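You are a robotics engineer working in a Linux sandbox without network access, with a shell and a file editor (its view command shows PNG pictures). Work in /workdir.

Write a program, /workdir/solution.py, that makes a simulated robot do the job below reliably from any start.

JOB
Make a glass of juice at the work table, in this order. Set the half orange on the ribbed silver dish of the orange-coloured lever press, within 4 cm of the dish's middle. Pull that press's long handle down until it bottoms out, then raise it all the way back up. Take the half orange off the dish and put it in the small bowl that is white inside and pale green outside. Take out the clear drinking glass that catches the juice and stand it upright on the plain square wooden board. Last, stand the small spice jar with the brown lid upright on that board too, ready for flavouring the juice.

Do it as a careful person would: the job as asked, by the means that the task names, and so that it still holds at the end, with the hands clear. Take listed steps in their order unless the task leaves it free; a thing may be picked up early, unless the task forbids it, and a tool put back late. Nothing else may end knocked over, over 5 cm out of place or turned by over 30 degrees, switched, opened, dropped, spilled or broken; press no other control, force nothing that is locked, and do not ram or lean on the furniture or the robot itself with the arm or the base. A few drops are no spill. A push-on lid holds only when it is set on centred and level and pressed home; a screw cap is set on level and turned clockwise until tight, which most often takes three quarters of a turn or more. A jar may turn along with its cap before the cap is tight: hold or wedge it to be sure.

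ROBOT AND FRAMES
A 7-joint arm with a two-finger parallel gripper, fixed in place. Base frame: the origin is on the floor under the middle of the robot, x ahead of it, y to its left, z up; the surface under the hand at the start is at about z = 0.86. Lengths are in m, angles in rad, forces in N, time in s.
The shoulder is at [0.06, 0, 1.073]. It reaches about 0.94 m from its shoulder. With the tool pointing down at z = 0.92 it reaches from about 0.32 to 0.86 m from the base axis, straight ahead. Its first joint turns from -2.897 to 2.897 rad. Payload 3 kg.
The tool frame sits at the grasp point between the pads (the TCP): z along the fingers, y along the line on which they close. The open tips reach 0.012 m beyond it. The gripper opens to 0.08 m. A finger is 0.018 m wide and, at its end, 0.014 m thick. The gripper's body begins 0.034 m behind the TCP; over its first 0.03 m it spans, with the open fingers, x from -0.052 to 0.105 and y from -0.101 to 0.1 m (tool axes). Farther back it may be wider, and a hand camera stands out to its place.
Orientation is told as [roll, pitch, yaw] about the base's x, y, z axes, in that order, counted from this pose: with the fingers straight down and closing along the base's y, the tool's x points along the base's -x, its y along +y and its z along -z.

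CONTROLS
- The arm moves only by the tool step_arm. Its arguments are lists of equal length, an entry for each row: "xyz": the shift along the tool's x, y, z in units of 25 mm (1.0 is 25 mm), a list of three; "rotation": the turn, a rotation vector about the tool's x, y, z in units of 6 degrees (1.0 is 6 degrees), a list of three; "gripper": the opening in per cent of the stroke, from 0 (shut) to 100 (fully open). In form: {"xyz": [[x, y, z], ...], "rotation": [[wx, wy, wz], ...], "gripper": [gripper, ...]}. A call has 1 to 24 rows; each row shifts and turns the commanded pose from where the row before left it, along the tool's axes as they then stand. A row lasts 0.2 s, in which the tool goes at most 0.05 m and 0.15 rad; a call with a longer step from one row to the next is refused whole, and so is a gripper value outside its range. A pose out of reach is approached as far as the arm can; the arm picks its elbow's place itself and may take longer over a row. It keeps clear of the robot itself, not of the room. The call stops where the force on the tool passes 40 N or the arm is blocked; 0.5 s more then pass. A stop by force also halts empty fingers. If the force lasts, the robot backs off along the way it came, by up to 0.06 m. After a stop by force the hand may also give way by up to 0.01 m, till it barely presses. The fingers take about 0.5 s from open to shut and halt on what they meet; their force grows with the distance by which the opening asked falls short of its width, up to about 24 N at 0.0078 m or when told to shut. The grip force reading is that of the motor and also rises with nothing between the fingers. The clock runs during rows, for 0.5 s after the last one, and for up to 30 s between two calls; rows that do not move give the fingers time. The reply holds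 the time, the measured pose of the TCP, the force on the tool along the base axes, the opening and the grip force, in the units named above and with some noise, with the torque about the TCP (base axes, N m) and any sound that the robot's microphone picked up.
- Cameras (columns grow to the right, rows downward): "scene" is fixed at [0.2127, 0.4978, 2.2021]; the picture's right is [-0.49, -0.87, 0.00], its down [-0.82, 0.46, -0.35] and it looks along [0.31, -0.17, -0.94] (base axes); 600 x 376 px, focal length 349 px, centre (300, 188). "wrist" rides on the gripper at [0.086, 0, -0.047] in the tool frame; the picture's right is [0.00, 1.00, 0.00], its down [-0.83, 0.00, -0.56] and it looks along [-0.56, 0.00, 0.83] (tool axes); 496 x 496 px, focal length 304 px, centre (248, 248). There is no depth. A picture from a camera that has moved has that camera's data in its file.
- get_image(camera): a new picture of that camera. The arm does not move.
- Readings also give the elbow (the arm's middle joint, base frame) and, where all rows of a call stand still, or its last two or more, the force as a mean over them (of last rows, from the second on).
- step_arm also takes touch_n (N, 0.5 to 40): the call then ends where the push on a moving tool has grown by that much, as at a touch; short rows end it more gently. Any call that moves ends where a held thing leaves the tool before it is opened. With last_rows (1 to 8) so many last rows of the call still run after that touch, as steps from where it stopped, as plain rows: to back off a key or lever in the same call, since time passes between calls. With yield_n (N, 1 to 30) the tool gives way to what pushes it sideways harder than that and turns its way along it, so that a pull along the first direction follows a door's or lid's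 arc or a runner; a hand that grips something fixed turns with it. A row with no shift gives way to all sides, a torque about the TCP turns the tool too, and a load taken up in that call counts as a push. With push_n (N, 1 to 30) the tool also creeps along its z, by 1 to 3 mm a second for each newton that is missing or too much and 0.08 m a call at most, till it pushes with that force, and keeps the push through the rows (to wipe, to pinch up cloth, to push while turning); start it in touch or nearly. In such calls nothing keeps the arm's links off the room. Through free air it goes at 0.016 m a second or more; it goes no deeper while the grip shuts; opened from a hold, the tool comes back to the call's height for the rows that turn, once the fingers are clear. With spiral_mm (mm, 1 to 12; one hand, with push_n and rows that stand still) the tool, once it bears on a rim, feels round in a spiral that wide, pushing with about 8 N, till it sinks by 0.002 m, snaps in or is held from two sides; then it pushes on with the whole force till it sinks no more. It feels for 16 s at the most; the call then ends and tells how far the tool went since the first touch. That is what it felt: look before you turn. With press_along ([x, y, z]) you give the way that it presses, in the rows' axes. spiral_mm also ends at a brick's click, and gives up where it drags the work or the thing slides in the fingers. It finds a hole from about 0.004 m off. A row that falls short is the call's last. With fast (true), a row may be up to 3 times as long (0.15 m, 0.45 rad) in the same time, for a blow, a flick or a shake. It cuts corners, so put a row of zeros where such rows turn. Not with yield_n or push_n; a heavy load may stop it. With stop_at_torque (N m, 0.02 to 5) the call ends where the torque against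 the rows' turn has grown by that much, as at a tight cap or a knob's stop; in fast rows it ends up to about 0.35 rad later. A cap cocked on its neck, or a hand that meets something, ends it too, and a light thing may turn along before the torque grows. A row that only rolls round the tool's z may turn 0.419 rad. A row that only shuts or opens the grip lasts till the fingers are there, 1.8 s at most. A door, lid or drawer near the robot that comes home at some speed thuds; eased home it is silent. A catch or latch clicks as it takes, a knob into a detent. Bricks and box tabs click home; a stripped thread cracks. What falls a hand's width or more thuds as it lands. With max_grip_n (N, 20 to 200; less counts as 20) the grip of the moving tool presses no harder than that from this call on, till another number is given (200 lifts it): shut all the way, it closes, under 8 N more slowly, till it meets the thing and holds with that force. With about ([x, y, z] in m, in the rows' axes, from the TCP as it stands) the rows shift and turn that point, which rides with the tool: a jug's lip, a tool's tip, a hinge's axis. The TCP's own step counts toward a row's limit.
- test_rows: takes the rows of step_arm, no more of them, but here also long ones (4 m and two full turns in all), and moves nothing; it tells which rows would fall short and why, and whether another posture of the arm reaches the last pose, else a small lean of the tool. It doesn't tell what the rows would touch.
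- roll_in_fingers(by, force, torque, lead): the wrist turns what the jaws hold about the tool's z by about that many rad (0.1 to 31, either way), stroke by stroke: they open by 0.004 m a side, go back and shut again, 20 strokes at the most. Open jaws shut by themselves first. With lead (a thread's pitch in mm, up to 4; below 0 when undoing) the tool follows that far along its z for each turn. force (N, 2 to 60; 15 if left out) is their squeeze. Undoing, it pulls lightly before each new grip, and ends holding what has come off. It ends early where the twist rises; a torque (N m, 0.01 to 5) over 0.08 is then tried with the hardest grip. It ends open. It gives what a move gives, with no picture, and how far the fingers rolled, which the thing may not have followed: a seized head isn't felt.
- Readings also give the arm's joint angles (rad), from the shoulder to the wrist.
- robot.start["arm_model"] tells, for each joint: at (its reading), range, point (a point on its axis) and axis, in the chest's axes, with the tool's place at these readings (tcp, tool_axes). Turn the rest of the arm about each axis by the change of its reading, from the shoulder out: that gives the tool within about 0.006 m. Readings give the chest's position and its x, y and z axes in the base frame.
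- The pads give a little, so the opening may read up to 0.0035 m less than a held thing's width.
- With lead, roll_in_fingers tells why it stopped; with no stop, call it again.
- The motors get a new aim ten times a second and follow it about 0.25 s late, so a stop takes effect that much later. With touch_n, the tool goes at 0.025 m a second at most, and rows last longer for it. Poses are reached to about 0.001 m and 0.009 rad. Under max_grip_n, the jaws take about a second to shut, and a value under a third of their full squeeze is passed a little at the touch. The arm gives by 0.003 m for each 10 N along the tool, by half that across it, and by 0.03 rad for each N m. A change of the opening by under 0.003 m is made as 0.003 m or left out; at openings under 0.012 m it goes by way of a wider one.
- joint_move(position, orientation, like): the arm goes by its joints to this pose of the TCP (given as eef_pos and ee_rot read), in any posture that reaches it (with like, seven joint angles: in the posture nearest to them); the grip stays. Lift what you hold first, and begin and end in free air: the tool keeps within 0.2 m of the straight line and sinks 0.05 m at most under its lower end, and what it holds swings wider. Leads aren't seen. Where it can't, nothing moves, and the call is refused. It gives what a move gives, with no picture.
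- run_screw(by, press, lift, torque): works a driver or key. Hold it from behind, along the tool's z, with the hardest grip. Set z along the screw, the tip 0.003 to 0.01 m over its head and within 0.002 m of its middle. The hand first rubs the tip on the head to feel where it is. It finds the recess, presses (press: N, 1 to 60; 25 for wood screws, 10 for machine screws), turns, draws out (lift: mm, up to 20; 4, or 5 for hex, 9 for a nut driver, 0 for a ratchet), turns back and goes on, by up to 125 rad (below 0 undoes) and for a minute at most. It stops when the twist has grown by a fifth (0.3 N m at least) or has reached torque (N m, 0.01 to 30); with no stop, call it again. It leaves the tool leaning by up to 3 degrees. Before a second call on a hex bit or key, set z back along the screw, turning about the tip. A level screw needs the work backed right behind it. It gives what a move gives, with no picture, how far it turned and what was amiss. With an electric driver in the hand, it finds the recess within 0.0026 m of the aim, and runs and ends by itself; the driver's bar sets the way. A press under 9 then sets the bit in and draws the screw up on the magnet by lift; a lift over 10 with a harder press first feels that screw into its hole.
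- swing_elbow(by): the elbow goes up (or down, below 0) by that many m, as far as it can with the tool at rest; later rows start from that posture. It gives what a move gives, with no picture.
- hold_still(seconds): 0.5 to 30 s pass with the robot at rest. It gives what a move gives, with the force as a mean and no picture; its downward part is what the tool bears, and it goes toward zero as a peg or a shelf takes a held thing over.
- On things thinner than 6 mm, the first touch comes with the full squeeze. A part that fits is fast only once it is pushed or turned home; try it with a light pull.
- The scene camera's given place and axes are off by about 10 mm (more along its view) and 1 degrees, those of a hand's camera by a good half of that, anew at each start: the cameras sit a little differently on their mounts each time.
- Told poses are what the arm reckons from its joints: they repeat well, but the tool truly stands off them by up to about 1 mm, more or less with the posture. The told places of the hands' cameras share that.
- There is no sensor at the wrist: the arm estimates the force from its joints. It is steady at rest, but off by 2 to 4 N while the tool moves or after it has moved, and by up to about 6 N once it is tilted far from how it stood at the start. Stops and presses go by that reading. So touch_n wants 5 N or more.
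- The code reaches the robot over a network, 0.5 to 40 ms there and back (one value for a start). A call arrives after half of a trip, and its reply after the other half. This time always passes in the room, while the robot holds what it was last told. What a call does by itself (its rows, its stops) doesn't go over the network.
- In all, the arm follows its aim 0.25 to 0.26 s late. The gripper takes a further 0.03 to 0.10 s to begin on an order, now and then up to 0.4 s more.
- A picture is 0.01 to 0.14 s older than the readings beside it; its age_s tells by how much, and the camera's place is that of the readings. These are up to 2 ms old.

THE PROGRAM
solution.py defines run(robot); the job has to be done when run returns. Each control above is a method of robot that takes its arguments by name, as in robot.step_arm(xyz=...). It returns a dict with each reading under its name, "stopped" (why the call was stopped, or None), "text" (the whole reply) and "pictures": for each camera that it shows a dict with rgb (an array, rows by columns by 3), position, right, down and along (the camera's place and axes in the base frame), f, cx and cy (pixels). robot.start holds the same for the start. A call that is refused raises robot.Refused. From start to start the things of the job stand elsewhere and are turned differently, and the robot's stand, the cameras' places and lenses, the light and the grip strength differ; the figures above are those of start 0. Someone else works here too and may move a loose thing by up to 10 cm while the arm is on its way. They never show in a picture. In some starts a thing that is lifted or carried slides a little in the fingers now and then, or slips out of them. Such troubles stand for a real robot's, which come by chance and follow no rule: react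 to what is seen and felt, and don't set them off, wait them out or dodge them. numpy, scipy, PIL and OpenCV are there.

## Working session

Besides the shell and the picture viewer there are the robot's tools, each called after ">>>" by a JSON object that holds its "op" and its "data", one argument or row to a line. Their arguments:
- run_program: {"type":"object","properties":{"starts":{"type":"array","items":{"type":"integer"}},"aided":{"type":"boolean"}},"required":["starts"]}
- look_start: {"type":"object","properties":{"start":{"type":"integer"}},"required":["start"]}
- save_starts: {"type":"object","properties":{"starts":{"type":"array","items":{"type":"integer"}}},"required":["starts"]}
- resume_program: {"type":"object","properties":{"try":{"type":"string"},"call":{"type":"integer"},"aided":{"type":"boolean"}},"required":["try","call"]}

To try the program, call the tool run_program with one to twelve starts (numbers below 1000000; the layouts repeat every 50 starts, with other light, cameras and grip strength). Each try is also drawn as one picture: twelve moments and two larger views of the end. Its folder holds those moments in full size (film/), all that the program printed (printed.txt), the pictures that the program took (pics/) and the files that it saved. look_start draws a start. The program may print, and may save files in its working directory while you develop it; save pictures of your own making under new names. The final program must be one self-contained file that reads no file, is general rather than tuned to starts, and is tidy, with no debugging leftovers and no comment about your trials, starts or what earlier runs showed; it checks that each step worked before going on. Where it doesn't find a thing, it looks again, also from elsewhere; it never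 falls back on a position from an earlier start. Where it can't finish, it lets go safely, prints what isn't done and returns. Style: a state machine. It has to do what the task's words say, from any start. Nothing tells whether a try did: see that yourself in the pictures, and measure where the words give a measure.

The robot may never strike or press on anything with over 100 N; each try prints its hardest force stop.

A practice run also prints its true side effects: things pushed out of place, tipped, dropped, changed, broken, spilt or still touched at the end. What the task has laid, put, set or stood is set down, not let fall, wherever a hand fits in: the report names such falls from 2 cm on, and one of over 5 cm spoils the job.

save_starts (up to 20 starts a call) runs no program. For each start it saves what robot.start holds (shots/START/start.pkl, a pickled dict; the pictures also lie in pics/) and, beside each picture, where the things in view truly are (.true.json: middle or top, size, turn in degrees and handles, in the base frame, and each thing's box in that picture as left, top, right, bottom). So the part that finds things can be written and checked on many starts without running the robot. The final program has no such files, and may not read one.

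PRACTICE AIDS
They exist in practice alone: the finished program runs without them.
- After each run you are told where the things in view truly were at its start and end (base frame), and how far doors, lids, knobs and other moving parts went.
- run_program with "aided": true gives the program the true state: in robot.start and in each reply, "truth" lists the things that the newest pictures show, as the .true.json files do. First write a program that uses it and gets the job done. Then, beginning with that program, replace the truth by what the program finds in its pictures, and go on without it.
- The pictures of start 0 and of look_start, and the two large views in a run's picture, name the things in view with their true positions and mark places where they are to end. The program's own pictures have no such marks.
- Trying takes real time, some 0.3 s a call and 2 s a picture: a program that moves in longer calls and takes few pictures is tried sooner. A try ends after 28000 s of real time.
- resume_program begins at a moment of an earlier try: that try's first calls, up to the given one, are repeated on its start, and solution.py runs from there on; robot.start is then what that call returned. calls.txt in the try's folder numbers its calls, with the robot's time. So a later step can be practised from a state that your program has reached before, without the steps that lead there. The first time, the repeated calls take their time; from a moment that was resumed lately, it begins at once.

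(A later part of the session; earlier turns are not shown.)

```bash
cd /workdir; cat src/p1_geometry.py src/p2_arm.py
```

```text
"""Makes a glass of juice with the lever press and sets glass and spice jar on the board."""
from collections import Counter
from dataclasses import dataclass
from itertools import product

import cv2
import numpy as np
from scipy.ndimage import distance_transform_edt, map_coordinates
from scipy.optimize import least_squares
from scipy.spatial.transform import Rotation

# ---------------------------------------------------------------------------------------------
# Sizes (m) and frames
# ---------------------------------------------------------------------------------------------
DEG = np.pi / 180
UP = np.array([0.0, 0.0, 1.0])
TABLE = 0.86
ARM_AXIS = np.array([0.06, 0.0, 0.0])
FINGERS_DOWN = np.diag([-1.0, 1.0, -1.0])
STROKE = 0.08
CAMERA_IN_TOOL = np.array([0.086, 0.0, -0.047])
FINGER_MARKS = np.array([[0.009, -0.05, 0.01], [0.009, 0.05, 0.01]])  # on the open tips

ORANGE_RADIUS = 0.037
BOWL_RADIUS, BOWL_HEIGHT, BOWL_SEAT = 0.058, 0.061, TABLE + 0.021
JAR_RADIUS, JAR_HEIGHT, LID_RADIUS = 0.022, 0.087, 0.019
GLASS_RADIUS, GLASS_HEIGHT = 0.034, 0.095
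BOARD_TOP = TABLE + 0.012
DISH_RADIUS, DISH_TOP = 0.055, TABLE + 0.169
PLINTH_TOP = TABLE + 0.016


def unit(v):
    v = np.asarray(v, float)
    return v / np.linalg.norm(v, axis=-1, keepdims=True)


def at_height(point, z):
    return np.array([point[0], point[1], z])


def gap(a, b):
    """Horizontal distance between two points."""
    return float(np.hypot(a[0] - b[0], a[1] - b[1]))


def compass(heading):
    """Horizontal unit vector(s) for a heading."""
    heading = np.asarray(heading, float)
    return np.stack([np.cos(heading), np.sin(heading), np.zeros_like(heading)], -1)


def bearing(point):
    """Heading of a point as seen from the arm's first joint."""
    return float(np.arctan2(point[1] - ARM_AXIS[1], point[0] - ARM_AXIS[0]))


def wrapped(angle, middle=0.0):
    return (angle - middle + np.pi) % (2 * np.pi) - np.pi + middle


@dataclass
class Pose:
    """A tool pose. With no roll the fingers close horizontally; at a pitch of 90 degrees they
    point straight down, and the hand camera trails behind the heading."""
    point: np.ndarray
    heading: float
    pitch: float
    roll: float = 0.0

    @staticmethod
    def stacked_axes(poses):
        angles = [(p.heading, p.pitch - np.pi / 2, -p.roll) for p in poses]
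        return Rotation.from_euler("ZYX", angles).as_matrix() @ FINGERS_DOWN

    @property
    def axes(self):
        return self.stacked_axes([self])[0]

    @classmethod
    def from_axes(cls, point, axes):
        heading, pitch, roll = Rotation.from_matrix(axes @ FINGERS_DOWN).as_euler("ZYX")
        return cls(np.array(point, float), heading, pitch + np.pi / 2, -roll)

    @classmethod
    def for_camera(cls, place, heading, pitch):
        """The pose that brings the hand camera to the given place."""
        pose = cls(np.array(place, float), heading, pitch)
        return pose.shifted(-pose.axes @ CAMERA_IN_TOOL)

    def shifted(self, by):
        return Pose(self.point + by, self.heading, self.pitch, self.roll)

    def at(self, z):
        return self.shifted((z - self.point[2]) * UP)

    def backed(self, distance):
        """Drawn back along the fingers."""
        return self.shifted(-distance * self.axes[:, 2])


@dataclass
class Frame:
    """A tool pose given by its axes."""
    point: np.ndarray
    axes: np.ndarray

    def shifted(self, by):
        return Frame(self.point + by, self.axes)

    def backed(self, distance):
        return self.shifted(-distance * self.axes[:, 2])


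def unwound(pose):
    """The pose's heading, counted within the range through which the wrist can turn."""
    return wrapped(pose.heading, bearing(pose.point) + 45 * DEG)


def between(a, b, count):
    """Poses along the straight way from a to b, without a."""
    first, last = (np.r_[p.point, unwound(p), p.pitch, p.roll] for p in (a, b))
    return [Pose(v[:3], *v[3:]) for v in np.linspace(first, last, count + 1)[1:]]


def route(poses, count=6):
    """Poses along the straight ways through the given poses, without the first."""
    return [p for a, b in zip(poses, poses[1:]) for p in between(a, b, count)]


@dataclass
class Place:
    """Where a thing stands: the middle of its foot, and how it is turned."""
    point: np.ndarray
    heading: float = 0.0

    def local(self, ahead, left, z):
        """A point given by its offset from the thing, in the thing's own directions."""
        offset = ahead * compass(self.heading) + left * compass(self.heading + np.pi / 2)
        return at_height(self.point + offset, z)

    def holds(self, points):
        """Where the points of a thing that stands here are."""
        return self.point + Rotation.from_rotvec(self.heading * UP).apply(points)

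    def offset_of(self, point):
        """How far a point lies ahead of the thing and to its left."""
        return Rotation.from_rotvec(-self.heading * UP).apply(point - self.point)[:2]


# ---------------------------------------------------------------------------------------------
# The arm: its shape, its reach and its motions
# ---------------------------------------------------------------------------------------------
NO_LOAD = np.zeros((0, 4))


class Trouble(Exception):
    """A step did not go as it should."""


class Blocked(Trouble):
    """The arm was stopped on its way."""


def hand_spheres(opening):
    """Spheres (x, y, z, radius) in the tool frame that cover the hand and the last link."""
    spheres = []
    for side in (-1, 1):
        spheres += [(0, side * (opening / 2 + 0.006), 0.003, 0.009),
                    (0, side * (opening / 2 + 0.012), -0.022, 0.013)]
    spheres += [(0, y, -0.054, 0.021) for y in np.linspace(-0.084, 0.084, 8)]
    spheres += [(0, y, -0.080, 0.030) for y in np.linspace(-0.072, 0.072, 5)]
    spheres += [(-0.036, 0, -0.060, 0.021), (0.090, 0, -0.064, 0.020), (0.055, 0, -0.080, 0.012),
                (0, 0, -0.130, 0.047), (0, -0.065, -0.125, 0.027), (0, 0, -0.170, 0.047),
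                (0, 0, -0.210, 0.053), (0, 0, -0.240, 0.050)]
    return np.array(spheres)


class ArmModel:
    """Kinematics for many postures at once, used to compare ways before taking one."""
    # Spheres on the forearm: along it from the wrist, along the wrist's axis, radius.
    FOREARM = np.array([(0, 0, 0.056), (0, 0.075, 0.056), (-0.10, 0.08, 0.04),
                        (-0.20, 0.02, 0.06), (-0.28, 0, 0.06)])

    def __init__(self, start):
        model, chest = start["arm_model"], np.array(start["chest position"])
        self.at = np.array(model["at"])
        self.low, self.high = np.array(model["range"]).T
        self.points, self.axes = np.array(model["point"]) + chest, unit(model["axis"])
        self.tcp = np.array(model["tcp"]) + chest
        self.tool = Rotation.from_matrix(np.array(model["tool_axes"]).T).as_matrix()

    def forward(self, joints):
        """Tool point, tool axes, and a point and the axis of each joint."""
        turn = np.broadcast_to(np.eye(3), (len(joints), 3, 3))
        shift = np.zeros((len(joints), 3))
        points, axes = [], []
        for point, axis, angle in zip(self.points, self.axes, (joints - self.at).T):
            points.append(turn @ point + shift)
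            axes.append(turn @ axis)
            turn = turn @ Rotation.from_rotvec(angle[:, None] * axis).as_matrix()
            shift = points[-1] - turn @ point
        return turn @ self.tcp + shift, turn @ self.tool, np.stack(points, 1), np.stack(axes, 1)

    def approach(self, joints, point, axes, rounds=6):
        """The postures nearest to the given ones for these tool poses, and what they miss by."""
        for _ in range(rounds):
            tcp, tool, pivots, hinges = self.forward(joints)
            twist = Rotation.from_matrix(axes @ tool.transpose(0, 2, 1)).as_rotvec()
            error = np.concatenate([point - tcp, 0.3 * twist], 1)
            effect = np.concatenate([np.cross(hinges, tcp[:, None] - pivots), 0.3 * hinges], 2)
            miss = np.linalg.norm(error, axis=1)
            normal = effect.transpose(0, 2, 1) @ effect
            normal += (1e-4 + 0.02 * miss)[:, None, None] * np.eye(6)
            step = (effect @ np.linalg.solve(normal, error[..., None]))[..., 0]
            joints = np.clip(joints + step, self.low, self.high)
        return joints, miss

    def spheres(self, joints, hand):
        """Centres and radii of the hand's spheres and of those that cover the forearm."""
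        tcp, tool, pivots, hinges = self.forward(joints)
        centres = tcp[:, None] + hand[:, :3] @ tool.transpose(0, 2, 1)
        forearm = pivots[:, 4, None] + self.FOREARM[:, :2] @ hinges[:, 4:6]
        return np.concatenate([centres, forearm], 1), np.r_[hand[:, 3], self.FOREARM[:, 2]]

    def slack(self, joints):
        """How far the postures are from a joint's limit or the stretched arm (rad)."""
        to_limit = np.minimum(joints - self.low, self.high - joints).min(1)
        return np.minimum(to_limit, joints[:, 3] - 0.55)


class Arm:
    """Moves the real arm and keeps its latest readings."""

    def __init__(self, robot):
        self.robot = robot
        self.model = ArmModel(robot.start)
        self.opening = STROKE
        self.load = NO_LOAD
        self.read(robot.start)
        self.pose = Pose.from_axes(self.point, self.axes)

    def read(self, reply):
        self.point = np.array(reply["eef_pos"])
        self.axes = Rotation.from_euler("xyz", reply["ee_rot"]).as_matrix() @ FINGERS_DOWN
        self.joints = np.array(reply["joint angles"])
        self.force = np.array(reply["wrist_force"])
        self.width, self.grip_force = reply["width"], reply["finger_force"]
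        self.stopped = reply["stopped"]

    def rows(self, frames, stride):
        """Rows of (shift, turn), in the controls' units, from the present pose through frames.
        The stride, the way made in one row, is a number or a function of the frame."""
        point, axes, rows = self.point, self.axes, []
        for frame in frames:
            length = stride(frame) if callable(stride) else stride
            shift = frame.point - point
            turn = Rotation.from_matrix(axes.T @ frame.axes).as_rotvec()
            count = int(max(np.linalg.norm(shift) / length,
                            np.linalg.norm(turn) / np.clip(5 * length, 0.02, 0.13)) + 0.95)
            for _ in range(count):
                rows.append(np.r_[axes.T @ shift / 0.025, turn / (6 * DEG)] / count)
                point, axes = point + shift / count, axes @ Rotation.from_rotvec(turn / count).as_matrix()
        return rows

    def step(self, rows, **options):
        """Runs rows until they end or the arm is stopped."""
        for first in range(0, len(rows), 24):
            part = np.array(rows[first:first + 24])
            self.read(self.robot.step_arm(xyz=part[:, :3].tolist(), rotation=part[:, 3:].tolist(),
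                                          gripper=[100 * self.opening / STROKE] * len(part),
                                          **options))
            if self.stopped:
                break

    def follow(self, frames, stride=0.04, **options):
        """Moves through the frames and comes to rest; tells why it was stopped, if it was."""
        self.step(self.rows(frames, stride) + [np.zeros(6)], **options)
        self.pose = self.nearest_pose(frames) if self.stopped else frames[-1]
        return self.stopped

    def nearest(self, frames):
        """The index of the frame that the arm is nearest to."""
        return int(np.argmin([np.linalg.norm(frame.point - self.point)
                              + 0.1 * np.linalg.norm(frame.axes - self.axes) for frame in frames]))

    def nearest_pose(self, frames):
        """Where the arm stands after a stop on its way through the frames."""
        way = [self.pose] + frames
        if not all(isinstance(frame, Pose) for frame in way):
            return Frame(self.point, self.axes)
        way = way[:1] + route(way, 20)
        pose = way[self.nearest(way)]
        return pose.shifted(self.point - pose.point)

    def holds_something(self):
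        return self.width > max(self.opening + 0.0007, 0.03) and self.grip_force > 2

    def travel(self, poses, **options):
        """Goes straight from pose to pose, turning the wrist the way that it can turn."""
        way = []
        for a, b in zip([self.pose] + poses, poses):
            if isinstance(a, Pose) and isinstance(b, Pose):
                turn = max(abs(unwound(b) - unwound(a)), abs(b.pitch - a.pitch))
                way += between(a, b, int(turn / (14 * DEG)) + 1)
            else:
                way.append(b)
        return self.follow(way, **options)

    def set_opening(self, opening, **options):
        self.opening = min(opening, STROKE)
        self.step([np.zeros(6)] * 2, **options)

    def rest(self, seconds):
        self.read(self.robot.hold_still(seconds=seconds))

    def raise_elbow(self):
        self.read(self.robot.swing_elbow(by=0.3))
```

```bash
cd /workdir; cat src/p3_views.py src/p3b_shapes.py src/p4_eyes.py
```

```text
# ---------------------------------------------------------------------------------------------
# Pictures of the hand camera: geometry, calibration and depth
# ---------------------------------------------------------------------------------------------
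# From the logarithms of red, green and blue to lightness, warmth and redness.
TONES = np.array([[1 / 3, 1, 1], [1 / 3, 0, -1], [1 / 3, -1, 0]], np.float32)


class View:
    """One picture of the hand camera, with the fingers masked out."""

    def __init__(self, picture, arm_point, arm_axes, width, offset=0.0):
        self.rgb = np.asarray(picture["rgb"], np.uint8)
        self.tones = np.log(cv2.GaussianBlur(self.rgb.astype(np.float32), (0, 0), 0.7) + 12) @ TONES
        self.focal = picture["f"]
        self.centre = np.array([picture["cx"], picture["cy"]]) - 0.5
        self.told_place = np.array(picture["position"], float) + offset
        told = np.array([picture["right"], picture["down"], picture["along"]]).T
        self.told_axes = Rotation.from_matrix(told).as_matrix()
        self.tool_axes = arm_axes
        self.points = np.zeros((0, 3))  # what it shows in space, once depth is measured
        self.remount(np.zeros(6))
        self.open = np.ones(self.rgb.shape[:2], np.float32)
        for side in (-1, 1):
            finger = [(x, side * (width / 2 + y), z) for x in (-0.014, 0.014)
                      for y, z in ((-0.005, 0.018), (0.02, 0.018), (-0.005, -0.01), (0.035, -0.036))]
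            self.hide(arm_point + np.array(finger) @ arm_axes.T)

    def remount(self, error):
        """Applies the mount's error: a shift and a turn in the camera's axes."""
        self.place = self.told_place + self.told_axes @ error[:3]
        self.axes = self.told_axes @ Rotation.from_rotvec(error[3:]).as_matrix()

    def hide(self, points):
        """Masks out what the hull of these points covers."""
        outline = cv2.convexHull(np.clip(self.project(points), -2000, 2000).astype(np.int32))
        cv2.fillConvexPoly(self.open, outline, 0)

    def project(self, points):
        local = (points - self.place) @ self.axes
        return self.centre + self.focal * local[..., :2] / np.maximum(local[..., 2:], 1e-3)

    def rays(self, pixels):
        """Directions through pixels, scaled to a unit of depth."""
        flat = (pixels - self.centre) / self.focal
        return np.concatenate([flat, np.ones_like(flat[..., :1])], -1) @ self.axes.T

    def shows(self, points):
        """The share of the points that is in view."""
        return self.at(self.open, self.project(points[None]))[1].mean()

    def at(self, image, pixels):
        """The image's values at a 2-D array of pixels, and whether each is in view."""
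        pixels = np.clip(pixels, -9, 9999).astype(np.float32)
        seen = cv2.remap(self.open, pixels, None, cv2.INTER_LINEAR) > 0.99
        return cv2.remap(image, pixels, None, cv2.INTER_LINEAR, None, cv2.BORDER_REPLICATE), seen


def shared_spots(views):
    """Spots seen in three views or more, as rows of: spot, view, column and row."""
    sift, matcher = cv2.SIFT_create(900, contrastThreshold=0.015), cv2.BFMatcher()
    found = [sift.detectAndCompute(cv2.cvtColor(v.rgb, cv2.COLOR_RGB2GRAY), v.open.astype(np.uint8))
             for v in views]
    tracks = {}
    for i, j in product(range(1, len(views), 3), range(len(views))):
        if min(len(found[i][0]), len(found[j][0])) > 1:
            for best, second in matcher.knnMatch(found[i][1], found[j][1], k=2):
                if best.distance < 0.75 * second.distance:
                    sighting = (j, *found[j][0][best.trainIdx].pt)
                    tracks.setdefault((i, best.queryIdx), []).append(sighting)
    long_tracks = [track for track in tracks.values() if len(track) > 3]
    return np.array([(k, *sighting) for k, track in enumerate(long_tracks) for sighting in track])


def finger_marks(views):
    """Where the dark pads meet the white fingers, at the tips. In the mean of many views the
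    fingers stay sharp and grey before a warm blur."""
    mean, marks = np.mean([view.tones[300:] for view in views], 0), []
    for side in (1, -1):
        light, warmth, _ = np.moveaxis(mean[:, ::side][:, :145], -1, 0)
        grey = (warmth < 0.5 * np.median(warmth[:20])).astype(np.uint8)
        parts = cv2.connectedComponents(cv2.morphologyEx(grey, cv2.MORPH_OPEN, np.ones((5, 5))))[1]
        finger = parts == parts[170, 5]
        top = np.sort(np.nonzero(finger)[0])[20]
        outer = finger[top + 5].argmax()
        edge = outer + np.diff(light[top + 3:top + 8, outer:outer + 25].mean(0)).argmin() + 0.5
        marks.append((edge if side > 0 else mean.shape[1] - 1 - edge, 300 + top))
    return np.array(marks)


def mount_error(views):
    """The shift and turn of the camera on its mount that let the rays to each spot meet, and
    that show the open fingers where they are."""
    spots, marks = shared_spots(views), finger_marks(views)
    tips = (FINGER_MARKS - CAMERA_IN_TOOL) @ views[0].tool_axes.T @ views[0].told_axes
    spot, view = spots[:, :2].astype(int).T
    focal = views[0].focal
    local = unit(np.c_[spots[:, 2:] - 0.25 - views[0].centre, np.full(len(spots), focal)])
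    told_places = np.array([v.told_place for v in views])[view]
    told_axes = np.array([v.told_axes for v in views])[view]

    def misses(error, weights):
        places = told_places + told_axes @ error[:3]
        rays = (told_axes @ Rotation.from_rotvec(error[3:]).apply(local)[..., None])[..., 0]
        across = weights[:, None, None] * (np.eye(3) - rays[:, :, None] * rays[:, None])
        left, right = np.zeros((spot[-1] + 1, 3, 3)), np.zeros((spot[-1] + 1, 3, 1))
        np.add.at(left, spot, across)
        np.add.at(right, spot, across @ places[..., None])
        meeting = np.linalg.solve(left + 1e-12 * np.eye(3), right)[spot, :, 0]
        return focal * (unit(meeting - places) - rays)

    def residuals(error, weights):
        seen = Rotation.from_rotvec(-error[3:]).apply(tips - error[:3])
        off = views[0].centre + focal * seen[:, :2] / seen[:, 2:] - marks
        return np.r_[(misses(error, weights) * np.sqrt(weights)[:, None]).ravel(), 5 * off.ravel()]

    error, weights = np.zeros(6), np.ones(len(spots))
    for spread in (30, 10, 5, 3, 2, 1.5, 1, 1):
        weights = 1 / (1 + (misses(error, weights) ** 2).sum(1) / spread ** 2) ** 2
        if spread < 10:
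            error = least_squares(residuals, error, x_scale=0.01, max_nfev=3, args=(weights,)).x
    return error


def stereo_points(middle, others):
    """Points in the room that a view and its close neighbours agree on (a sweep of planes)."""
    def detail(view):
        light = np.log(cv2.GaussianBlur(view.rgb.astype(np.float32), (0, 0), 0.7) + 25)
        return light - cv2.GaussianBlur(light, (0, 0), 4)

    rows, columns = middle.open.shape
    pixels = np.dstack(np.meshgrid(np.arange(0, columns, 2.0), np.arange(0, rows, 2.0)))
    rays = middle.rays(pixels)
    own = detail(middle)[::2, ::2]
    details = [detail(view) for view in others]
    nearness = np.linspace(0.5, 6.0, 84)
    costs = np.zeros((len(nearness), *own.shape[:2]), np.float32)
    for cost, near in zip(costs, nearness):
        for view, image in zip(others, details):
            theirs, seen = view.at(image, view.project(middle.place + rays / near))
            differs = np.where(seen, np.minimum(np.abs(own - theirs).sum(2), 0.4), 0.4)
            cost += cv2.blur(differs.astype(np.float32), (5, 5))
    best, least = costs.argmin(0), costs.min(0)
    elsewhere = np.abs(np.arange(len(nearness))[:, None, None] - best) > 2
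    sure = (least < 0.75 * np.where(elsewhere, costs, np.inf).min(0)) & (middle.open[::2, ::2] > 0)
    planes = np.where(sure & (best > 0) & (best < len(nearness) - 1), best, -1).astype(np.int16)
    cv2.filterSpeckles(planes, -1, 25, 1)
    row, column = np.nonzero(planes >= 0)
    before, at, after = (costs[best[row, column] + k, row, column] for k in (-1, 0, 1))
    exact = best[row, column] + 0.5 * (before - after) / (np.maximum(before, after) - at + 1e-6)
    near = np.interp(exact, np.arange(len(nearness)), nearness)
    return middle.place + rays[row, column] / near[:, None]


def levelled(points):
    """Measured points without the slight tilt and offset that the table shows in them."""
    terms = np.c_[points[:, :2] - np.median(points[:, :2], 0), np.ones(len(points))]
    rise, plane = points[:, 2] - TABLE, np.zeros(3)
    for band in (0.02, 0.01, 0.006, 0.004):
        on = np.abs(rise - terms @ plane) < band
        plane = np.linalg.solve(terms[on].T @ terms[on] + np.diag([3, 3, 100]), terms[on].T @ rise[on])
    return points - np.outer(terms @ plane, UP)


# ---------------------------------------------------------------------------------------------
# How the things look, and how well pictures bear that out
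# ---------------------------------------------------------------------------------------------
QUARTER_TURN = np.array([[0, -1], [1, 0]])


def circle(radius, z):
    return radius * compass(np.arange(0, 360, 7.5) * DEG) + z * UP


def turned_body(*profile):
    return np.concatenate([circle(radius, z) for radius, z in profile])


def rectangle(back, front, half_width, z):
    return np.array(list(product((back, front), (-half_width, half_width), (z,))))


@dataclass
class Looks:
    """A thing's looks, as points counted from its foot. Each row of colour weighs lightness,
    warmth and redness (less the table's) and adds an offset; all sums are to be above zero."""
    rim: np.ndarray     # its level outline as seen from above
    parts: list         # convex parts whose outlines show from any side
    colour: list
    support: float      # the least edge support that is believed
    swing: float = 0.0  # how far its heading is in doubt


DOME = turned_body(*ORANGE_RADIUS * compass(np.arange(0, 90, 10) * DEG)[:, :2])
BOWL_RIM = circle(0.057, BOWL_HEIGHT)
BOWL_BODY = np.r_[turned_body((0.037, 0.012), (0.052, 0.035)), BOWL_RIM]
LID_TOP = circle(0.018, JAR_HEIGHT)
JAR_BODY = np.r_[turned_body((JAR_RADIUS, 0.003), (0.0213, 0.055)), LID_TOP]
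GLASS_RIM = circle(0.0335, GLASS_HEIGHT)
GLASS_BODY = np.r_[circle(0.025, 0), GLASS_RIM]
DISH_RIM = circle(DISH_RADIUS, DISH_TOP - TABLE)
PLINTH = rectangle(-0.22, 0.11, 0.05, PLINTH_TOP - TABLE)
PLINTH_LABEL = rectangle(-0.180, -0.164, 0.04, PLINTH_TOP - TABLE)
BOARD_EDGE = rectangle(-0.1, 0.1, 0.095, 0)
ORANGE_COLOUR = [(3, 0, 12, -0.7), (0, 0, 12, -0.4)]
LOOKS = {
    "orange": Looks(circle(ORANGE_RADIUS, 0.012), [DOME], ORANGE_COLOUR, 0.42),
    "bowl": Looks(BOWL_RIM, [BOWL_RIM, BOWL_BODY], [(0, -8, 0, -1.6), (3, 0, 0, 1.5)], 0.38),
    "jar": Looks(LID_TOP, [LID_TOP, JAR_BODY], [(-3, -3, 0, -1), (-0.7, -6, 14, -0.4)], 0.32),
    "glass": Looks(GLASS_RIM, [GLASS_RIM, GLASS_BODY], [(0, 0, 0, 1)], 0.33),
    "press": Looks(DISH_RIM, [DISH_RIM, PLINTH, PLINTH_LABEL], [(0, -8, 0, -2.2)], 0.3, 3 * DEG),
    "board": Looks(BOARD_EDGE, [BOARD_EDGE], [(0, 8, 0, 2.4), (-3, 0, -12, 1.5)], 0.33, 3 * DEG),
}


def likeness(colour, tones):
    """How well, from 0 to 1, tones fit a colour."""
    weights = np.array(colour, np.float32)
    return np.clip(0.5 + (tones @ weights[:, :3].T + weights[:, 3]).min(-1), 0, 1)


def colour_fit(colour, rim, views, place, table_tone):
    """How well, from 0 to 1, a colour shows within a thing's rim."""
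    face = place.holds(np.concatenate([rim * [share, share, 1] for share in (0.3, 0.55, 0.8)]))
    tones, seen = map(np.array, zip(*(view.at(view.tones, view.project(face[None])) for view in views)))
    return (likeness(colour, tones - table_tone) * seen).sum() / max(seen.sum(), 1)


def low_and_raised(views):
    """The measured points near the table's level, and those of them as high as a board."""
    points = np.concatenate([view.points for view in views])
    rise = points[:, 2] - TABLE
    return points[np.abs(rise) < 0.022], points[np.abs(rise - 0.014) < 0.008]


def outline(view, points, count=48):
    """Evenly spaced points on the outline of a convex part as a view shows it, and the outward
    directions in the picture."""
    pixels = view.project(points)
    corners = cv2.convexHull(pixels.astype(np.float32), returnPoints=False)[:, 0]
    corners = np.r_[corners, corners[0]]
    sides = np.diff(pixels[corners], axis=0)
    lengths = np.r_[0, np.cumsum(np.linalg.norm(sides, axis=1))]
    at = np.interp((np.arange(count) + 0.5) / count * lengths[-1], lengths, np.arange(len(corners)))
    side, share = at.astype(int), (at % 1)[:, None]
    return (points[corners[side]] * (1 - share) + points[corners[side + 1]] * share,
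            unit(sides[side] @ QUARTER_TURN))


def edge_support(views, parts, place, shifts, blur):
    """For each shift of a thing: how much more the tones change across its outlines than along
    them, up to 1. A few glimpsed points count for less than whole outlines."""
    total, count = np.zeros(len(shifts)), 0
    for view, part in product(views, parts):
        points, outward = outline(view, place.holds(part))
        pixels = view.project(points + shifts[:, None])
        reach = max(1.5, blur * view.focal / np.linalg.norm(view.place - place.point))
        steps = reach * np.array([outward, -outward, outward @ QUARTER_TURN, -outward @ QUARTER_TURN])
        tones, seen = map(np.array, zip(*(view.at(view.tones, pixels + step) for step in steps)))
        seen = seen.mean((0, 1)) > 0.8
        across, along = np.linalg.norm((tones[::2] - tones[1::2]) * [1, 1, 1.5], axis=-1)
        total += ((across - along) / (across + along + 0.1))[:, seen].sum(1)
        count += seen.sum()
    return total / max(count, 20 * len(parts))


def fit(views, parts, place, swing):
    """The place near the given one, turned by up to swing, that the views bear out best, and its
    support."""
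    for step in (0.0036, 0.0015, 0.0005):
        shifts = step * np.array(list(product(range(-5, 6), range(-5, 6), [0])))
        turn, trials = step / 0.08, []
        for heading in place.heading + np.arange(-int(swing / turn), int(swing / turn) + 1) * turn:
            supports = edge_support(views, parts, Place(place.point, heading), shifts, step)
            trials.append((Place(place.point + shifts[supports.argmax()], heading), supports.max()))
        place, support = max(trials, key=lambda trial: trial[1])
        swing = min(swing, turn)
    return place, support


def directions(image, faint):
    """The direction of an image's edges as a doubled angle, so that their sign does not count."""
    slope = np.atleast_3d(np.gradient(image, axis=0) + 1j * np.gradient(image, axis=1))
    doubled = (slope ** 2).sum(-1) / ((np.abs(slope) ** 2).sum(-1) + faint ** 2)
    return np.dstack([doubled.real, doubled.imag]).astype(np.float32)


class TopView:
    """Views laid onto the level plane of a thing's rim: its edges and the thing's colour."""
    CELL = 0.003

    def __init__(self, looks, views, middle, span, table_tone):
        self.looks, self.foot = looks, middle[2]
        self.half = int(np.linalg.norm(looks.rim[0, :2]) / self.CELL) + 4
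        self.lines = [at + self.CELL * np.arange(-(count := int(reach / self.CELL) + self.half), count + 1)
                      for at, reach in zip(middle, span)]
        self.plane = np.stack(np.meshgrid(*self.lines, [self.foot + looks.rim[0, 2]], indexing="ij"), -1)[:, :, 0]
        edges, colour, weight = 0, 0, np.float32(0.7)
        for view in views:
            tones, seen = view.at(view.tones, view.project(self.plane))
            edges += seen[..., None] * directions(tones, 0.03)
            colour += seen * likeness(looks.colour, tones - table_tone)
            weight += seen
        self.edges, self.colour = edges / weight[..., None], colour / weight

    def keep_raised(self, views):
        """Leaves the colour only where measured points show a low plateau, not the bare table."""
        bins = [np.append(line, np.inf) for line in self.lines]
        low, raised = (cv2.GaussianBlur(np.histogram2d(*some.T[:2], bins)[0], (0, 0), 3)
                       for some in low_and_raised(views))
        self.colour *= (raised + 0.005) / (low + 0.015)

    def match(self, heading):
        """For each place: how well the two weakest of the rim's four sides and the colour show."""
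        around = np.arctan2(*np.mgrid[-self.half:self.half + 1, -self.half:self.half + 1][::-1])
        inside = np.zeros(around.shape, np.float32)
        corners = Place(np.zeros(3), heading).holds(self.looks.rim)[:, 1::-1] / self.CELL + self.half
        cv2.fillConvexPoly(inside, cv2.convexHull(np.int32(16 * corners)), 1, shift=4)
        border = directions(cv2.GaussianBlur(inside, (0, 0), 1), 0.3)
        sides = [border * (np.cos(around - heading - k * np.pi / 2) > 0.7)[..., None] for k in range(4)]
        matches = [cv2.matchTemplate(self.edges, side / np.linalg.norm(side, axis=-1).sum(), cv2.TM_CCORR)
                   for side in sides]
        colour = cv2.matchTemplate(self.colour, inside / inside.sum(), cv2.TM_CCORR)
        return (np.sort(matches, 0)[:2].mean(0) + 0.1) * colour ** 2

    def likely_places(self, headings, count=3):
        matches = np.array([self.match(heading) for heading in headings])
        plane, places = self.plane[self.half:-self.half, self.half:-self.half], []
        for _ in range(count):
            turn, *cell = np.unravel_index(matches.argmax(), matches.shape)
            places.append(Place(at_height(plane[tuple(cell)], self.foot), headings[turn])); places[-1].r = matches.max()
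            matches[:, np.linalg.norm(plane - plane[tuple(cell)], axis=-1) < 0.04] = -1
        return places


class Eyes:
    """Takes pictures with the hand camera and finds things in them."""
    TABLE_MIDDLE, TABLE_SPAN = np.array([0.5, 0.0, TABLE]), (0.55, 0.95)

    def __init__(self, arm, room):
        self.arm, self.room = arm, room
        told = arm.robot.start["pictures"]["wrist"]["position"]
        self.offset = at_height(arm.point + arm.axes @ CAMERA_IN_TOOL - told, 0)
        self.error = np.zeros(6)
        self.table_tone = None

    def look(self):
        arm = self.arm
        picture = arm.robot.get_image(camera="wrist")["pictures"]["wrist"]
        view = View(picture, arm.point, arm.axes, arm.width, self.offset)
        view.remount(self.error)
        if len(arm.load):
            around = unit([way for way in product((-1, 0, 1), repeat=3) if any(way)])
            hull = np.concatenate([middle + 1.25 * radius * around for *middle, radius in arm.load])
            view.hide(arm.point + hull @ arm.axes.T)
        return view

    def calibrate(self, triples):
        """Learns how the camera sits on its mount and how it renders the table's colour."""
        views = [view for triple in triples for view in triple]
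        self.error = mount_error(views)
        for view in views:
            view.remount(self.error)
        tones = []
        for view in map(self.measure_depth, triples):
            on_table = view.points[np.abs(view.points[:, 2] - TABLE) < 0.006]
            columns, rows = np.int32(view.project(on_table)).clip(0, len(view.tones) - 1).T
            tones.append(view.tones[rows, columns])
        self.table_tone = np.median(np.concatenate(tones), 0)

    def measure_depth(self, triple):
        triple[1].points = levelled(stereo_points(triple[1], triple[::2]))
        return triple[1]

    def judge(self, name, views, guess):
        """The best place for a thing near a guess, and how far it is to be believed: 1 is enough."""
        looks = LOOKS[name]
        views = [view for view in views if view.shows(guess.holds(looks.rim)) > 0.2]
        if not views:
            return guess, 0.0
        place, support = fit(views, looks.parts, guess, looks.swing)
        colour = colour_fit(looks.colour, looks.rim, views, place, self.table_tone)
        if name == "board":
            low, raised = ((np.linalg.norm((some - place.point)[:, :2], axis=1) < 0.09).sum()
                           for some in low_and_raised(views))
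            colour *= (raised + 10) / (low + 10)
        return place, support / looks.support * min(1.0, 0.7 + 0.6 * colour)

    def guesses(self, name, views, middle, span):
        """Places round a point at which the views seem to show a thing."""
        ground = {"board": lambda _: BOARD_TOP, "press": lambda _: TABLE}.get(name, self.room.ground)
        top = TopView(LOOKS[name], views, at_height(middle, ground(middle)), span, self.table_tone)
        if name == "board":
            top.keep_raised(views)
            return top.likely_places(np.arange(0, 180, 4) * DEG)
        points = [at_height(place.point, ground(place.point)) for place in top.likely_places([0.0])]
        if name == "press":
            return [max((Place(point, heading) for heading in np.arange(-180, 180, 3) * DEG),
                        key=lambda place: edge_support(views, [PLINTH], place, np.zeros((1, 3)), 0.005)[0])
                    for point in points[:2]]
        return [Place(point) for point in points] + (self.room.seats() if name == "orange" else [])

    def find(self, name, views, near=None):
        """Where a thing is, round a given point or anywhere on the table; None if it is not seen."""
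        middle, span = (self.TABLE_MIDDLE, self.TABLE_SPAN) if near is None else (near, (0.25, 0.25))
        place, belief = max((self.judge(name, views, guess) for guess in self.guesses(name, views, middle, span)),
                            key=lambda judged: judged[1])
        return place if belief >= 1 else None

    def recheck(self, name, view):
        """A thing's best place near its known one and the belief in that, which is none if the
        view shows the thing clearly better in another place."""
        place, belief = self.judge(name, [view], self.room.places[name])
        for guess in self.guesses(name, [view], place.point, (0.12, 0.12)):
            rival, rival_belief = self.judge(name, [view], guess)
            if gap(rival.point, place.point) > 0.025 and rival_belief > max(1.15, belief + 0.2):
                return place, 0.0
        return place, belief

    def sees_orange_in_bowl(self, views):
        return colour_fit(ORANGE_COLOUR, BOWL_RIM, views, self.room.places["bowl"], self.table_tone) > 0.15
```

```bash
cd /workdir; cat src/p5_plan.py src/p6_hands.py
```

```text
# ---------------------------------------------------------------------------------------------
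# What stands on the table, and ways between those things
# ---------------------------------------------------------------------------------------------
class Room:
    """The things of the job as upright cylinders, and all else as a map of distances."""
    CORNER, CELL, CELLS = np.array([-0.2, -1.1, TABLE - 0.02]), 0.008, (175, 280, 80)
    # Cylinders: ahead of the thing's middle, radius, foot and top above the thing's own foot.
    SHAPES = {
        "orange": [(0, ORANGE_RADIUS, 0, ORANGE_RADIUS)],
        "bowl": [(0, BOWL_RADIUS, 0, BOWL_HEIGHT)],
        "jar": [(0, JAR_RADIUS, 0, JAR_HEIGHT)],
        "glass": [(0, GLASS_RADIUS, 0, GLASS_HEIGHT)],
        "dish": [(0, DISH_RADIUS, 0.135, 0.169)],
        "press": [(0.08, 0.035, 0, 0.235)],
        "lever": [(0.085, 0.045, 0.255, 0.35), (0.12, 0.022, 0.28, 0.37),
                  (0.16, 0.022, 0.35, 0.42), (0.188, 0.022, 0.39, 0.49)],
    }

    def __init__(self):
        self.places = {}
        self.points = np.zeros((0, 3))
        self.distances = None

    def cylinders(self, without=()):
        """Rows of x, y, radius, foot and top."""
        rows = []
        for name, shape in self.SHAPES.items():
            place = self.places.get("press" if name in ("dish", "lever") else name)
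            if place is not None and name not in without:
                rows += [(*place.local(ahead, 0, 0)[:2], radius, place.point[2] + foot,
                          place.point[2] + top) for ahead, radius, foot, top in shape]
        return np.array(rows).reshape(-1, 5)

    def from_things(self, points, without=()):
        """Distance of each point from the nearest thing of the job; below zero inside it."""
        cylinders, points = self.cylinders(without), points[..., None, :]
        out = np.linalg.norm(points[..., :2] - cylinders[:, :2], axis=-1) - cylinders[:, 2]
        over = np.maximum(cylinders[:, 3] - points[..., 2], points[..., 2] - cylinders[:, 4])
        outside = np.hypot(np.maximum(out, 0), np.maximum(over, 0))
        return (outside + np.minimum(np.maximum(out, over), 0)).min(-1, initial=1.0)

    def ground(self, point):
        """The height of what a thing at this point stands on."""
        for name, corners, top in (("press", PLINTH, PLINTH_TOP), ("board", BOARD_EDGE, BOARD_TOP)):
            if name in self.places:
                offset = self.places[name].offset_of(point)
                if np.all((corners[0, :2] < offset) & (offset < corners[-1, :2])):
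                    return top
        return TABLE

    def seats(self):
        """The places of the half orange on the dish and in the bowl."""
        return [Place(at_height(self.places[name].point, z))
                for name, z in (("press", DISH_TOP), ("bowl", BOWL_SEAT)) if name in self.places]

    def add_points(self, points):
        raised = (points[:, 2] > TABLE + 0.028) & (np.hypot(*(points - ARM_AXIS).T[:2]) > 0.2)
        self.points = np.concatenate([self.points, points[raised]])
        self.distances = None

    def note(self, name, place):
        """Records where a thing is; what was seen of it there no longer counts as clutter."""
        self.places[name] = place
        own = self.from_things(self.points) < 0.022
        if own.any():
            self.points, self.distances = self.points[~own], None

    def clearance(self, centres, radii, without=()):
        """Least distance of each set of spheres from everything but the table itself."""
        if self.distances is None:
            edges = [low + self.CELL * (np.arange(n + 1) - 0.5) for low, n in zip(self.CORNER, self.CELLS)]
            solid = np.histogramdd(self.points, edges)[0] >= 3
            for _ in range(2):  # what is seen from above has some thickness
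                solid[..., :-1] |= solid[..., 1:].copy()
            self.distances = distance_transform_edt(~solid, self.CELL)
        cells = np.moveaxis((centres - self.CORNER) / self.CELL, -1, 0)
        clutter = map_coordinates(self.distances, cells, order=1, mode="nearest")
        return (np.minimum(clutter, self.from_things(centres, without)) - radii).min(-1)


class Planner:
    """Picks among hand poses and ways to them by reach and by room to spare."""
    ROOMY, EASY = 0.035, 0.4
    OVERLAP = 0.006  # that the coarse shapes of hand and things may show without a touch

    def __init__(self, arm, room):
        self.arm, self.room = arm, room
        self.blocked = np.zeros((0, 3))  # where the tool has been stopped on its way

    def hand(self):
        return np.concatenate([hand_spheres(self.arm.width), self.arm.load])

    def stride(self, pose):
        """The less room the hand has, the slower it goes."""
        hand = self.hand()
        room = self.room.clearance(pose.point + hand[:, :3] @ pose.axes.T, hand[:, 3])
        return np.clip(0.5 * room, 0.009, 0.03 if len(self.arm.load) else 0.04)

    def trace(self, ways, joints, hand=None, without=()):
        """Follows ways of equal length in the model. Gives the last postures and, for each pose
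        on the way, the strain on the joints and the hand's clearance."""
        model, strain, clear = self.arm.model, [], []
        for poses in zip(*ways):
            points, axes = np.array([p.point for p in poses]), Pose.stacked_axes(poses)
            joints, miss = model.approach(joints, points, axes)
            tight = np.maximum(0, 1 - model.slack(joints) / self.EASY)
            strain.append(tight ** 2 + 100 * (miss > 0.002))
            free = np.linalg.norm(points[:, None] - self.blocked, axis=-1).min(1, initial=1) - 0.03
            clear.append(free if hand is None else
                         np.minimum(free, self.room.clearance(*model.spheres(joints, hand), without)))
        return joints, np.array(strain), np.array(clear)

    def crowding(self, clear):
        return np.maximum(0, 1 - clear / self.ROOMY) ** 2 * 3 + 10 * (clear < 0) + 100 * (clear < -self.OVERLAP)

    def detours(self, start, end):
        """Ways from start to end, each by one point between, with a cost for their length."""
        first, last = bearing(start.point), bearing(end.point)
        middles = [(start.point + end.point) / 2]
        middles += [ARM_AXIS + radius * compass(heading) for radius in (0.30, 0.40, 0.52)
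                    for heading in (first, (first + last) / 2, last, last + 0.3 * np.sign(last - first))]
        ways, costs = [], []
        for middle, rise, share in product(middles, (0, 0.05, 0.13), (0.5, 1.0)):
            height = max(start.point[2], end.point[2]) + rise
            turned = between(start, end, 2)[int(share)]
            via = turned.shifted(at_height(middle, height) - turned.point)
            way = [start.at(start.point[2] + rise), via, end.at(end.point[2] + rise), end]
            length = sum(np.linalg.norm(a.point - b.point) for a, b in zip([start] + way, way))
            ways.append(way)
            costs.append(length + 2 * rise)
        return ways, costs

    def choose(self, approaches, penalties=None, without=()):
        """Each approach is a list of poses: where to arrive, then how to close in. Gives the best
        one and a way to its first pose. While closing in, the named things may be neared."""
        arm = self.arm
        hand = self.hand()
        penalties = np.zeros(len(approaches)) if penalties is None else np.array(penalties)

        def closing_cost(chosen, joints):
            ways = [[approaches[i][0]] + route(approaches[i], 2) for i in chosen]
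            _, strain, clear = self.trace(ways, joints, hand, without)
            return penalties[chosen] + strain.max(0) + self.crowding(clear).max(0), clear.min(0)

        everyone = np.arange(len(approaches))
        joints = self.trace([between(arm.pose, a[0], 6) for a in approaches],
                            np.tile(arm.joints, (len(approaches), 1)))[0]
        favourites = np.argsort(closing_cost(everyone, joints)[0])[:4]
        chosen, ways, lengths = [], [], []
        for i in favourites:
            more, costs = self.detours(arm.pose, approaches[i][0])
            chosen, ways, lengths = chosen + [i] * len(more), ways + more, lengths + costs
        poses = [between(arm.pose, w[0], 2) + route(w[:3], 7) + between(w[2], w[3], 3) for w in ways]
        joints, strain, clear = self.trace(poses, np.tile(arm.joints, (len(ways), 1)), hand)
        closing, closest = closing_cost(np.array(chosen), joints)
        here = self.trace([[arm.pose]], arm.joints[None], hand)[2].min()
        crowding = self.crowding(np.where(clear < here - 0.001, clear, np.maximum(clear, 0)))
        total = closing + lengths + strain.max(0) + crowding.max(0) + crowding.mean(0)
        best = int(np.argmin(total))
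        self.last = (total[best], closing[best], closest[best], clear[:, best].min(), strain[:, best].max())
        if total[best] >= 100:
            raise Trouble("there is no free way within reach")
        return approaches[chosen[best]], poses[best]


# ---------------------------------------------------------------------------------------------
# Looking at things, taking them and setting them down
# ---------------------------------------------------------------------------------------------
def triple(middle):
    """Three poses a few centimetres apart, whose pictures give depth."""
    return [middle.shifted(-0.05 * compass(middle.heading + np.pi / 2)), middle,
            middle.shifted(0.05 * compass(middle.heading))]


class Worker:
    """The skills that the job is made of. Each raises Trouble where it fails."""

    def __init__(self, robot):
        self.arm = Arm(robot)
        self.room = Room()
        self.places = self.room.places
        self.eyes = Eyes(self.arm, self.room)
        self.planner = Planner(self.arm, self.room)
        self.trail = []         # the poses by which the hand came in from free air
        self.missing = []       # things that have to be looked for
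        self.borne_out = None   # the thing that a search has found where it was thought to be
        self.held = None
        self.grip_height = 0.0  # of the grip above the held thing's foot
        self.taken_by = []      # the poses by which the held thing was reached

    # ----- moving ----------------------------------------------------------------------------
    def move(self, poses, to_touch=False, **options):
        """Moves through poses. A thing that has only shifted in the fingers is carried on."""
        arm = self.arm
        for _ in range(3):
            first, stopped = arm.pose, arm.travel(poses, **options)
            if self.held and not arm.holds_something():
                raise Trouble(f"the {self.held} has left the fingers")
            if not stopped or to_touch and "left the tool" not in stopped:
                return
            if "left the tool" not in stopped:
                raise Blocked(stopped)
            way = [first] + poses
            poses = poses[np.argmin([np.linalg.norm(a.point - arm.point) + np.linalg.norm(b.point - arm.point)
                                     - np.linalg.norm(a.point - b.point) for a, b in zip(way, poses)]):]
        raise Trouble(stopped)

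    def go_to_best(self, options, without=()):
        """Goes by a free way to the first pose of the best of the (approach, penalty) options."""
        approach, way = self.planner.choose(*zip(*options), without)
        try:
            self.move(way, stride=self.planner.stride)
        except Blocked:
            self.planner.blocked = np.r_[self.planner.blocked, [self.arm.point]]
            raise
        return approach

    def go_to(self, pose):
        self.go_to_best([([pose, pose], 0)])

    def close_in(self, pose, **options):
        """Moves on among things and remembers the way back."""
        self.trail.append(self.arm.pose)
        self.move([pose], **options)

    def back_out(self):
        try:
            if self.trail:
                self.move(self.trail[::-1], stride=0.018)
            self.trail = []
        except Trouble:
            self.trail = self.trail[:self.arm.nearest(self.trail) + 1]
            raise

    # ----- looking ---------------------------------------------------------------------------
    def views_from(self, poses):
        views = []
        for pose in poses:
            self.move([pose])
            views.append(self.eyes.look())
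        return views

    def sweep(self, bearings, radius):
        """Triples of views from high above the table."""
        stations = [triple(Pose.for_camera(ARM_AXIS + radius * compass(heading) + 1.44 * UP,
                                           heading + 170 * DEG, 136 * DEG))
                    for heading in np.array(bearings) * DEG]
        if bearing(self.arm.point) < 0:
            stations.reverse()
        if len(self.room.points):
            self.go_to(stations[0][0])
        return [self.views_from(station) for station in stations]

    def look_at(self, point, avoid=()):
        """A triple of views of a point and what is round it, from none of the headings to avoid."""
        pitches = [self.taken_by[-1].pitch] if self.held else np.array([105, 130, 150]) * DEG
        options = []
        for turn, pitch in product(np.arange(-105, 200, 20) * DEG, pitches):
            heading = bearing(point) + turn
            sight = Pose(point, heading, pitch - 20 * DEG).axes[:, 2]
            used = sum(np.cos(heading - other) > 0.6 for other in avoid)
            options.append((triple(Pose.for_camera(point - 0.42 * sight, heading, pitch)), 3 * used))
        views = self.views_from(self.go_to_best(options))
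        self.eyes.measure_depth(views)
        return views

    def miss(self, name):
        self.missing.append(name)
        raise Trouble(f"the {name} is not where it was")

    def see(self, name, view):
        """Renews a thing's place from a view of it and tells by how much that has changed."""
        place, belief = self.eyes.recheck(name, view)
        if belief < 1:
            self.doubt(name)
            return np.zeros(3)
        shift = place.point - self.places[name].point
        self.room.note(name, place)
        return shift

    def watch(self, name, least):
        """A last glance from close by, where only part of the thing may show."""
        if self.eyes.recheck(name, self.eyes.look())[1] < least:
            self.doubt(name)

    def doubt(self, name):
        """One poor view does not outweigh a search that has just borne a thing's place out."""
        if name != self.borne_out:
            self.miss(name)

    def arrive(self, name, options, without=()):
        """Goes to where work on a thing begins and aims the rest of the approach by a look at it."""
        approach = self.go_to_best(options, without)
        shift = self.see(name, self.eyes.look())
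        if np.linalg.norm(shift) > 0.015:
            raise Trouble(f"the {name} has shifted")
        return [pose.shifted(shift) for pose in approach[1:]]

    # ----- handling --------------------------------------------------------------------------
    def grasp(self, name, force, widths):
        """Closes on a thing at the hand's present pose."""
        arm, place = self.arm, self.places[name]
        arm.set_opening(0.0, max_grip_n=force)
        if not widths[0] < arm.width < widths[1]:
            self.miss(name)
        _, radius, _, height = Room.SHAPES[name][0]
        middles = [place.point + z * UP for z in np.linspace(radius / 2, height - radius / 2, 3)]
        arm.load = np.c_[(np.array(middles) - arm.point) @ arm.axes, [0.9 * radius] * 3]
        self.held, self.grip_height = name, arm.point[2] - place.point[2]
        self.taken_by = self.trail + [arm.pose]
        del self.places[name]

    def set_down(self, pose, deeper):
        """Lowers the held thing until it stands, slowly from where it may touch if it has slid."""
        self.close_in(pose.shifted(0.02 * UP), stride=0.012)
        self.close_in(pose.shifted(-deeper * UP), to_touch=True, stride=0.0012, touch_n=6)

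    def let_go(self, foot, opening=STROKE):
        self.arm.set_opening(opening)
        self.room.note(self.held, Place(foot))
        self.held, self.borne_out, self.arm.load = None, None, NO_LOAD
```

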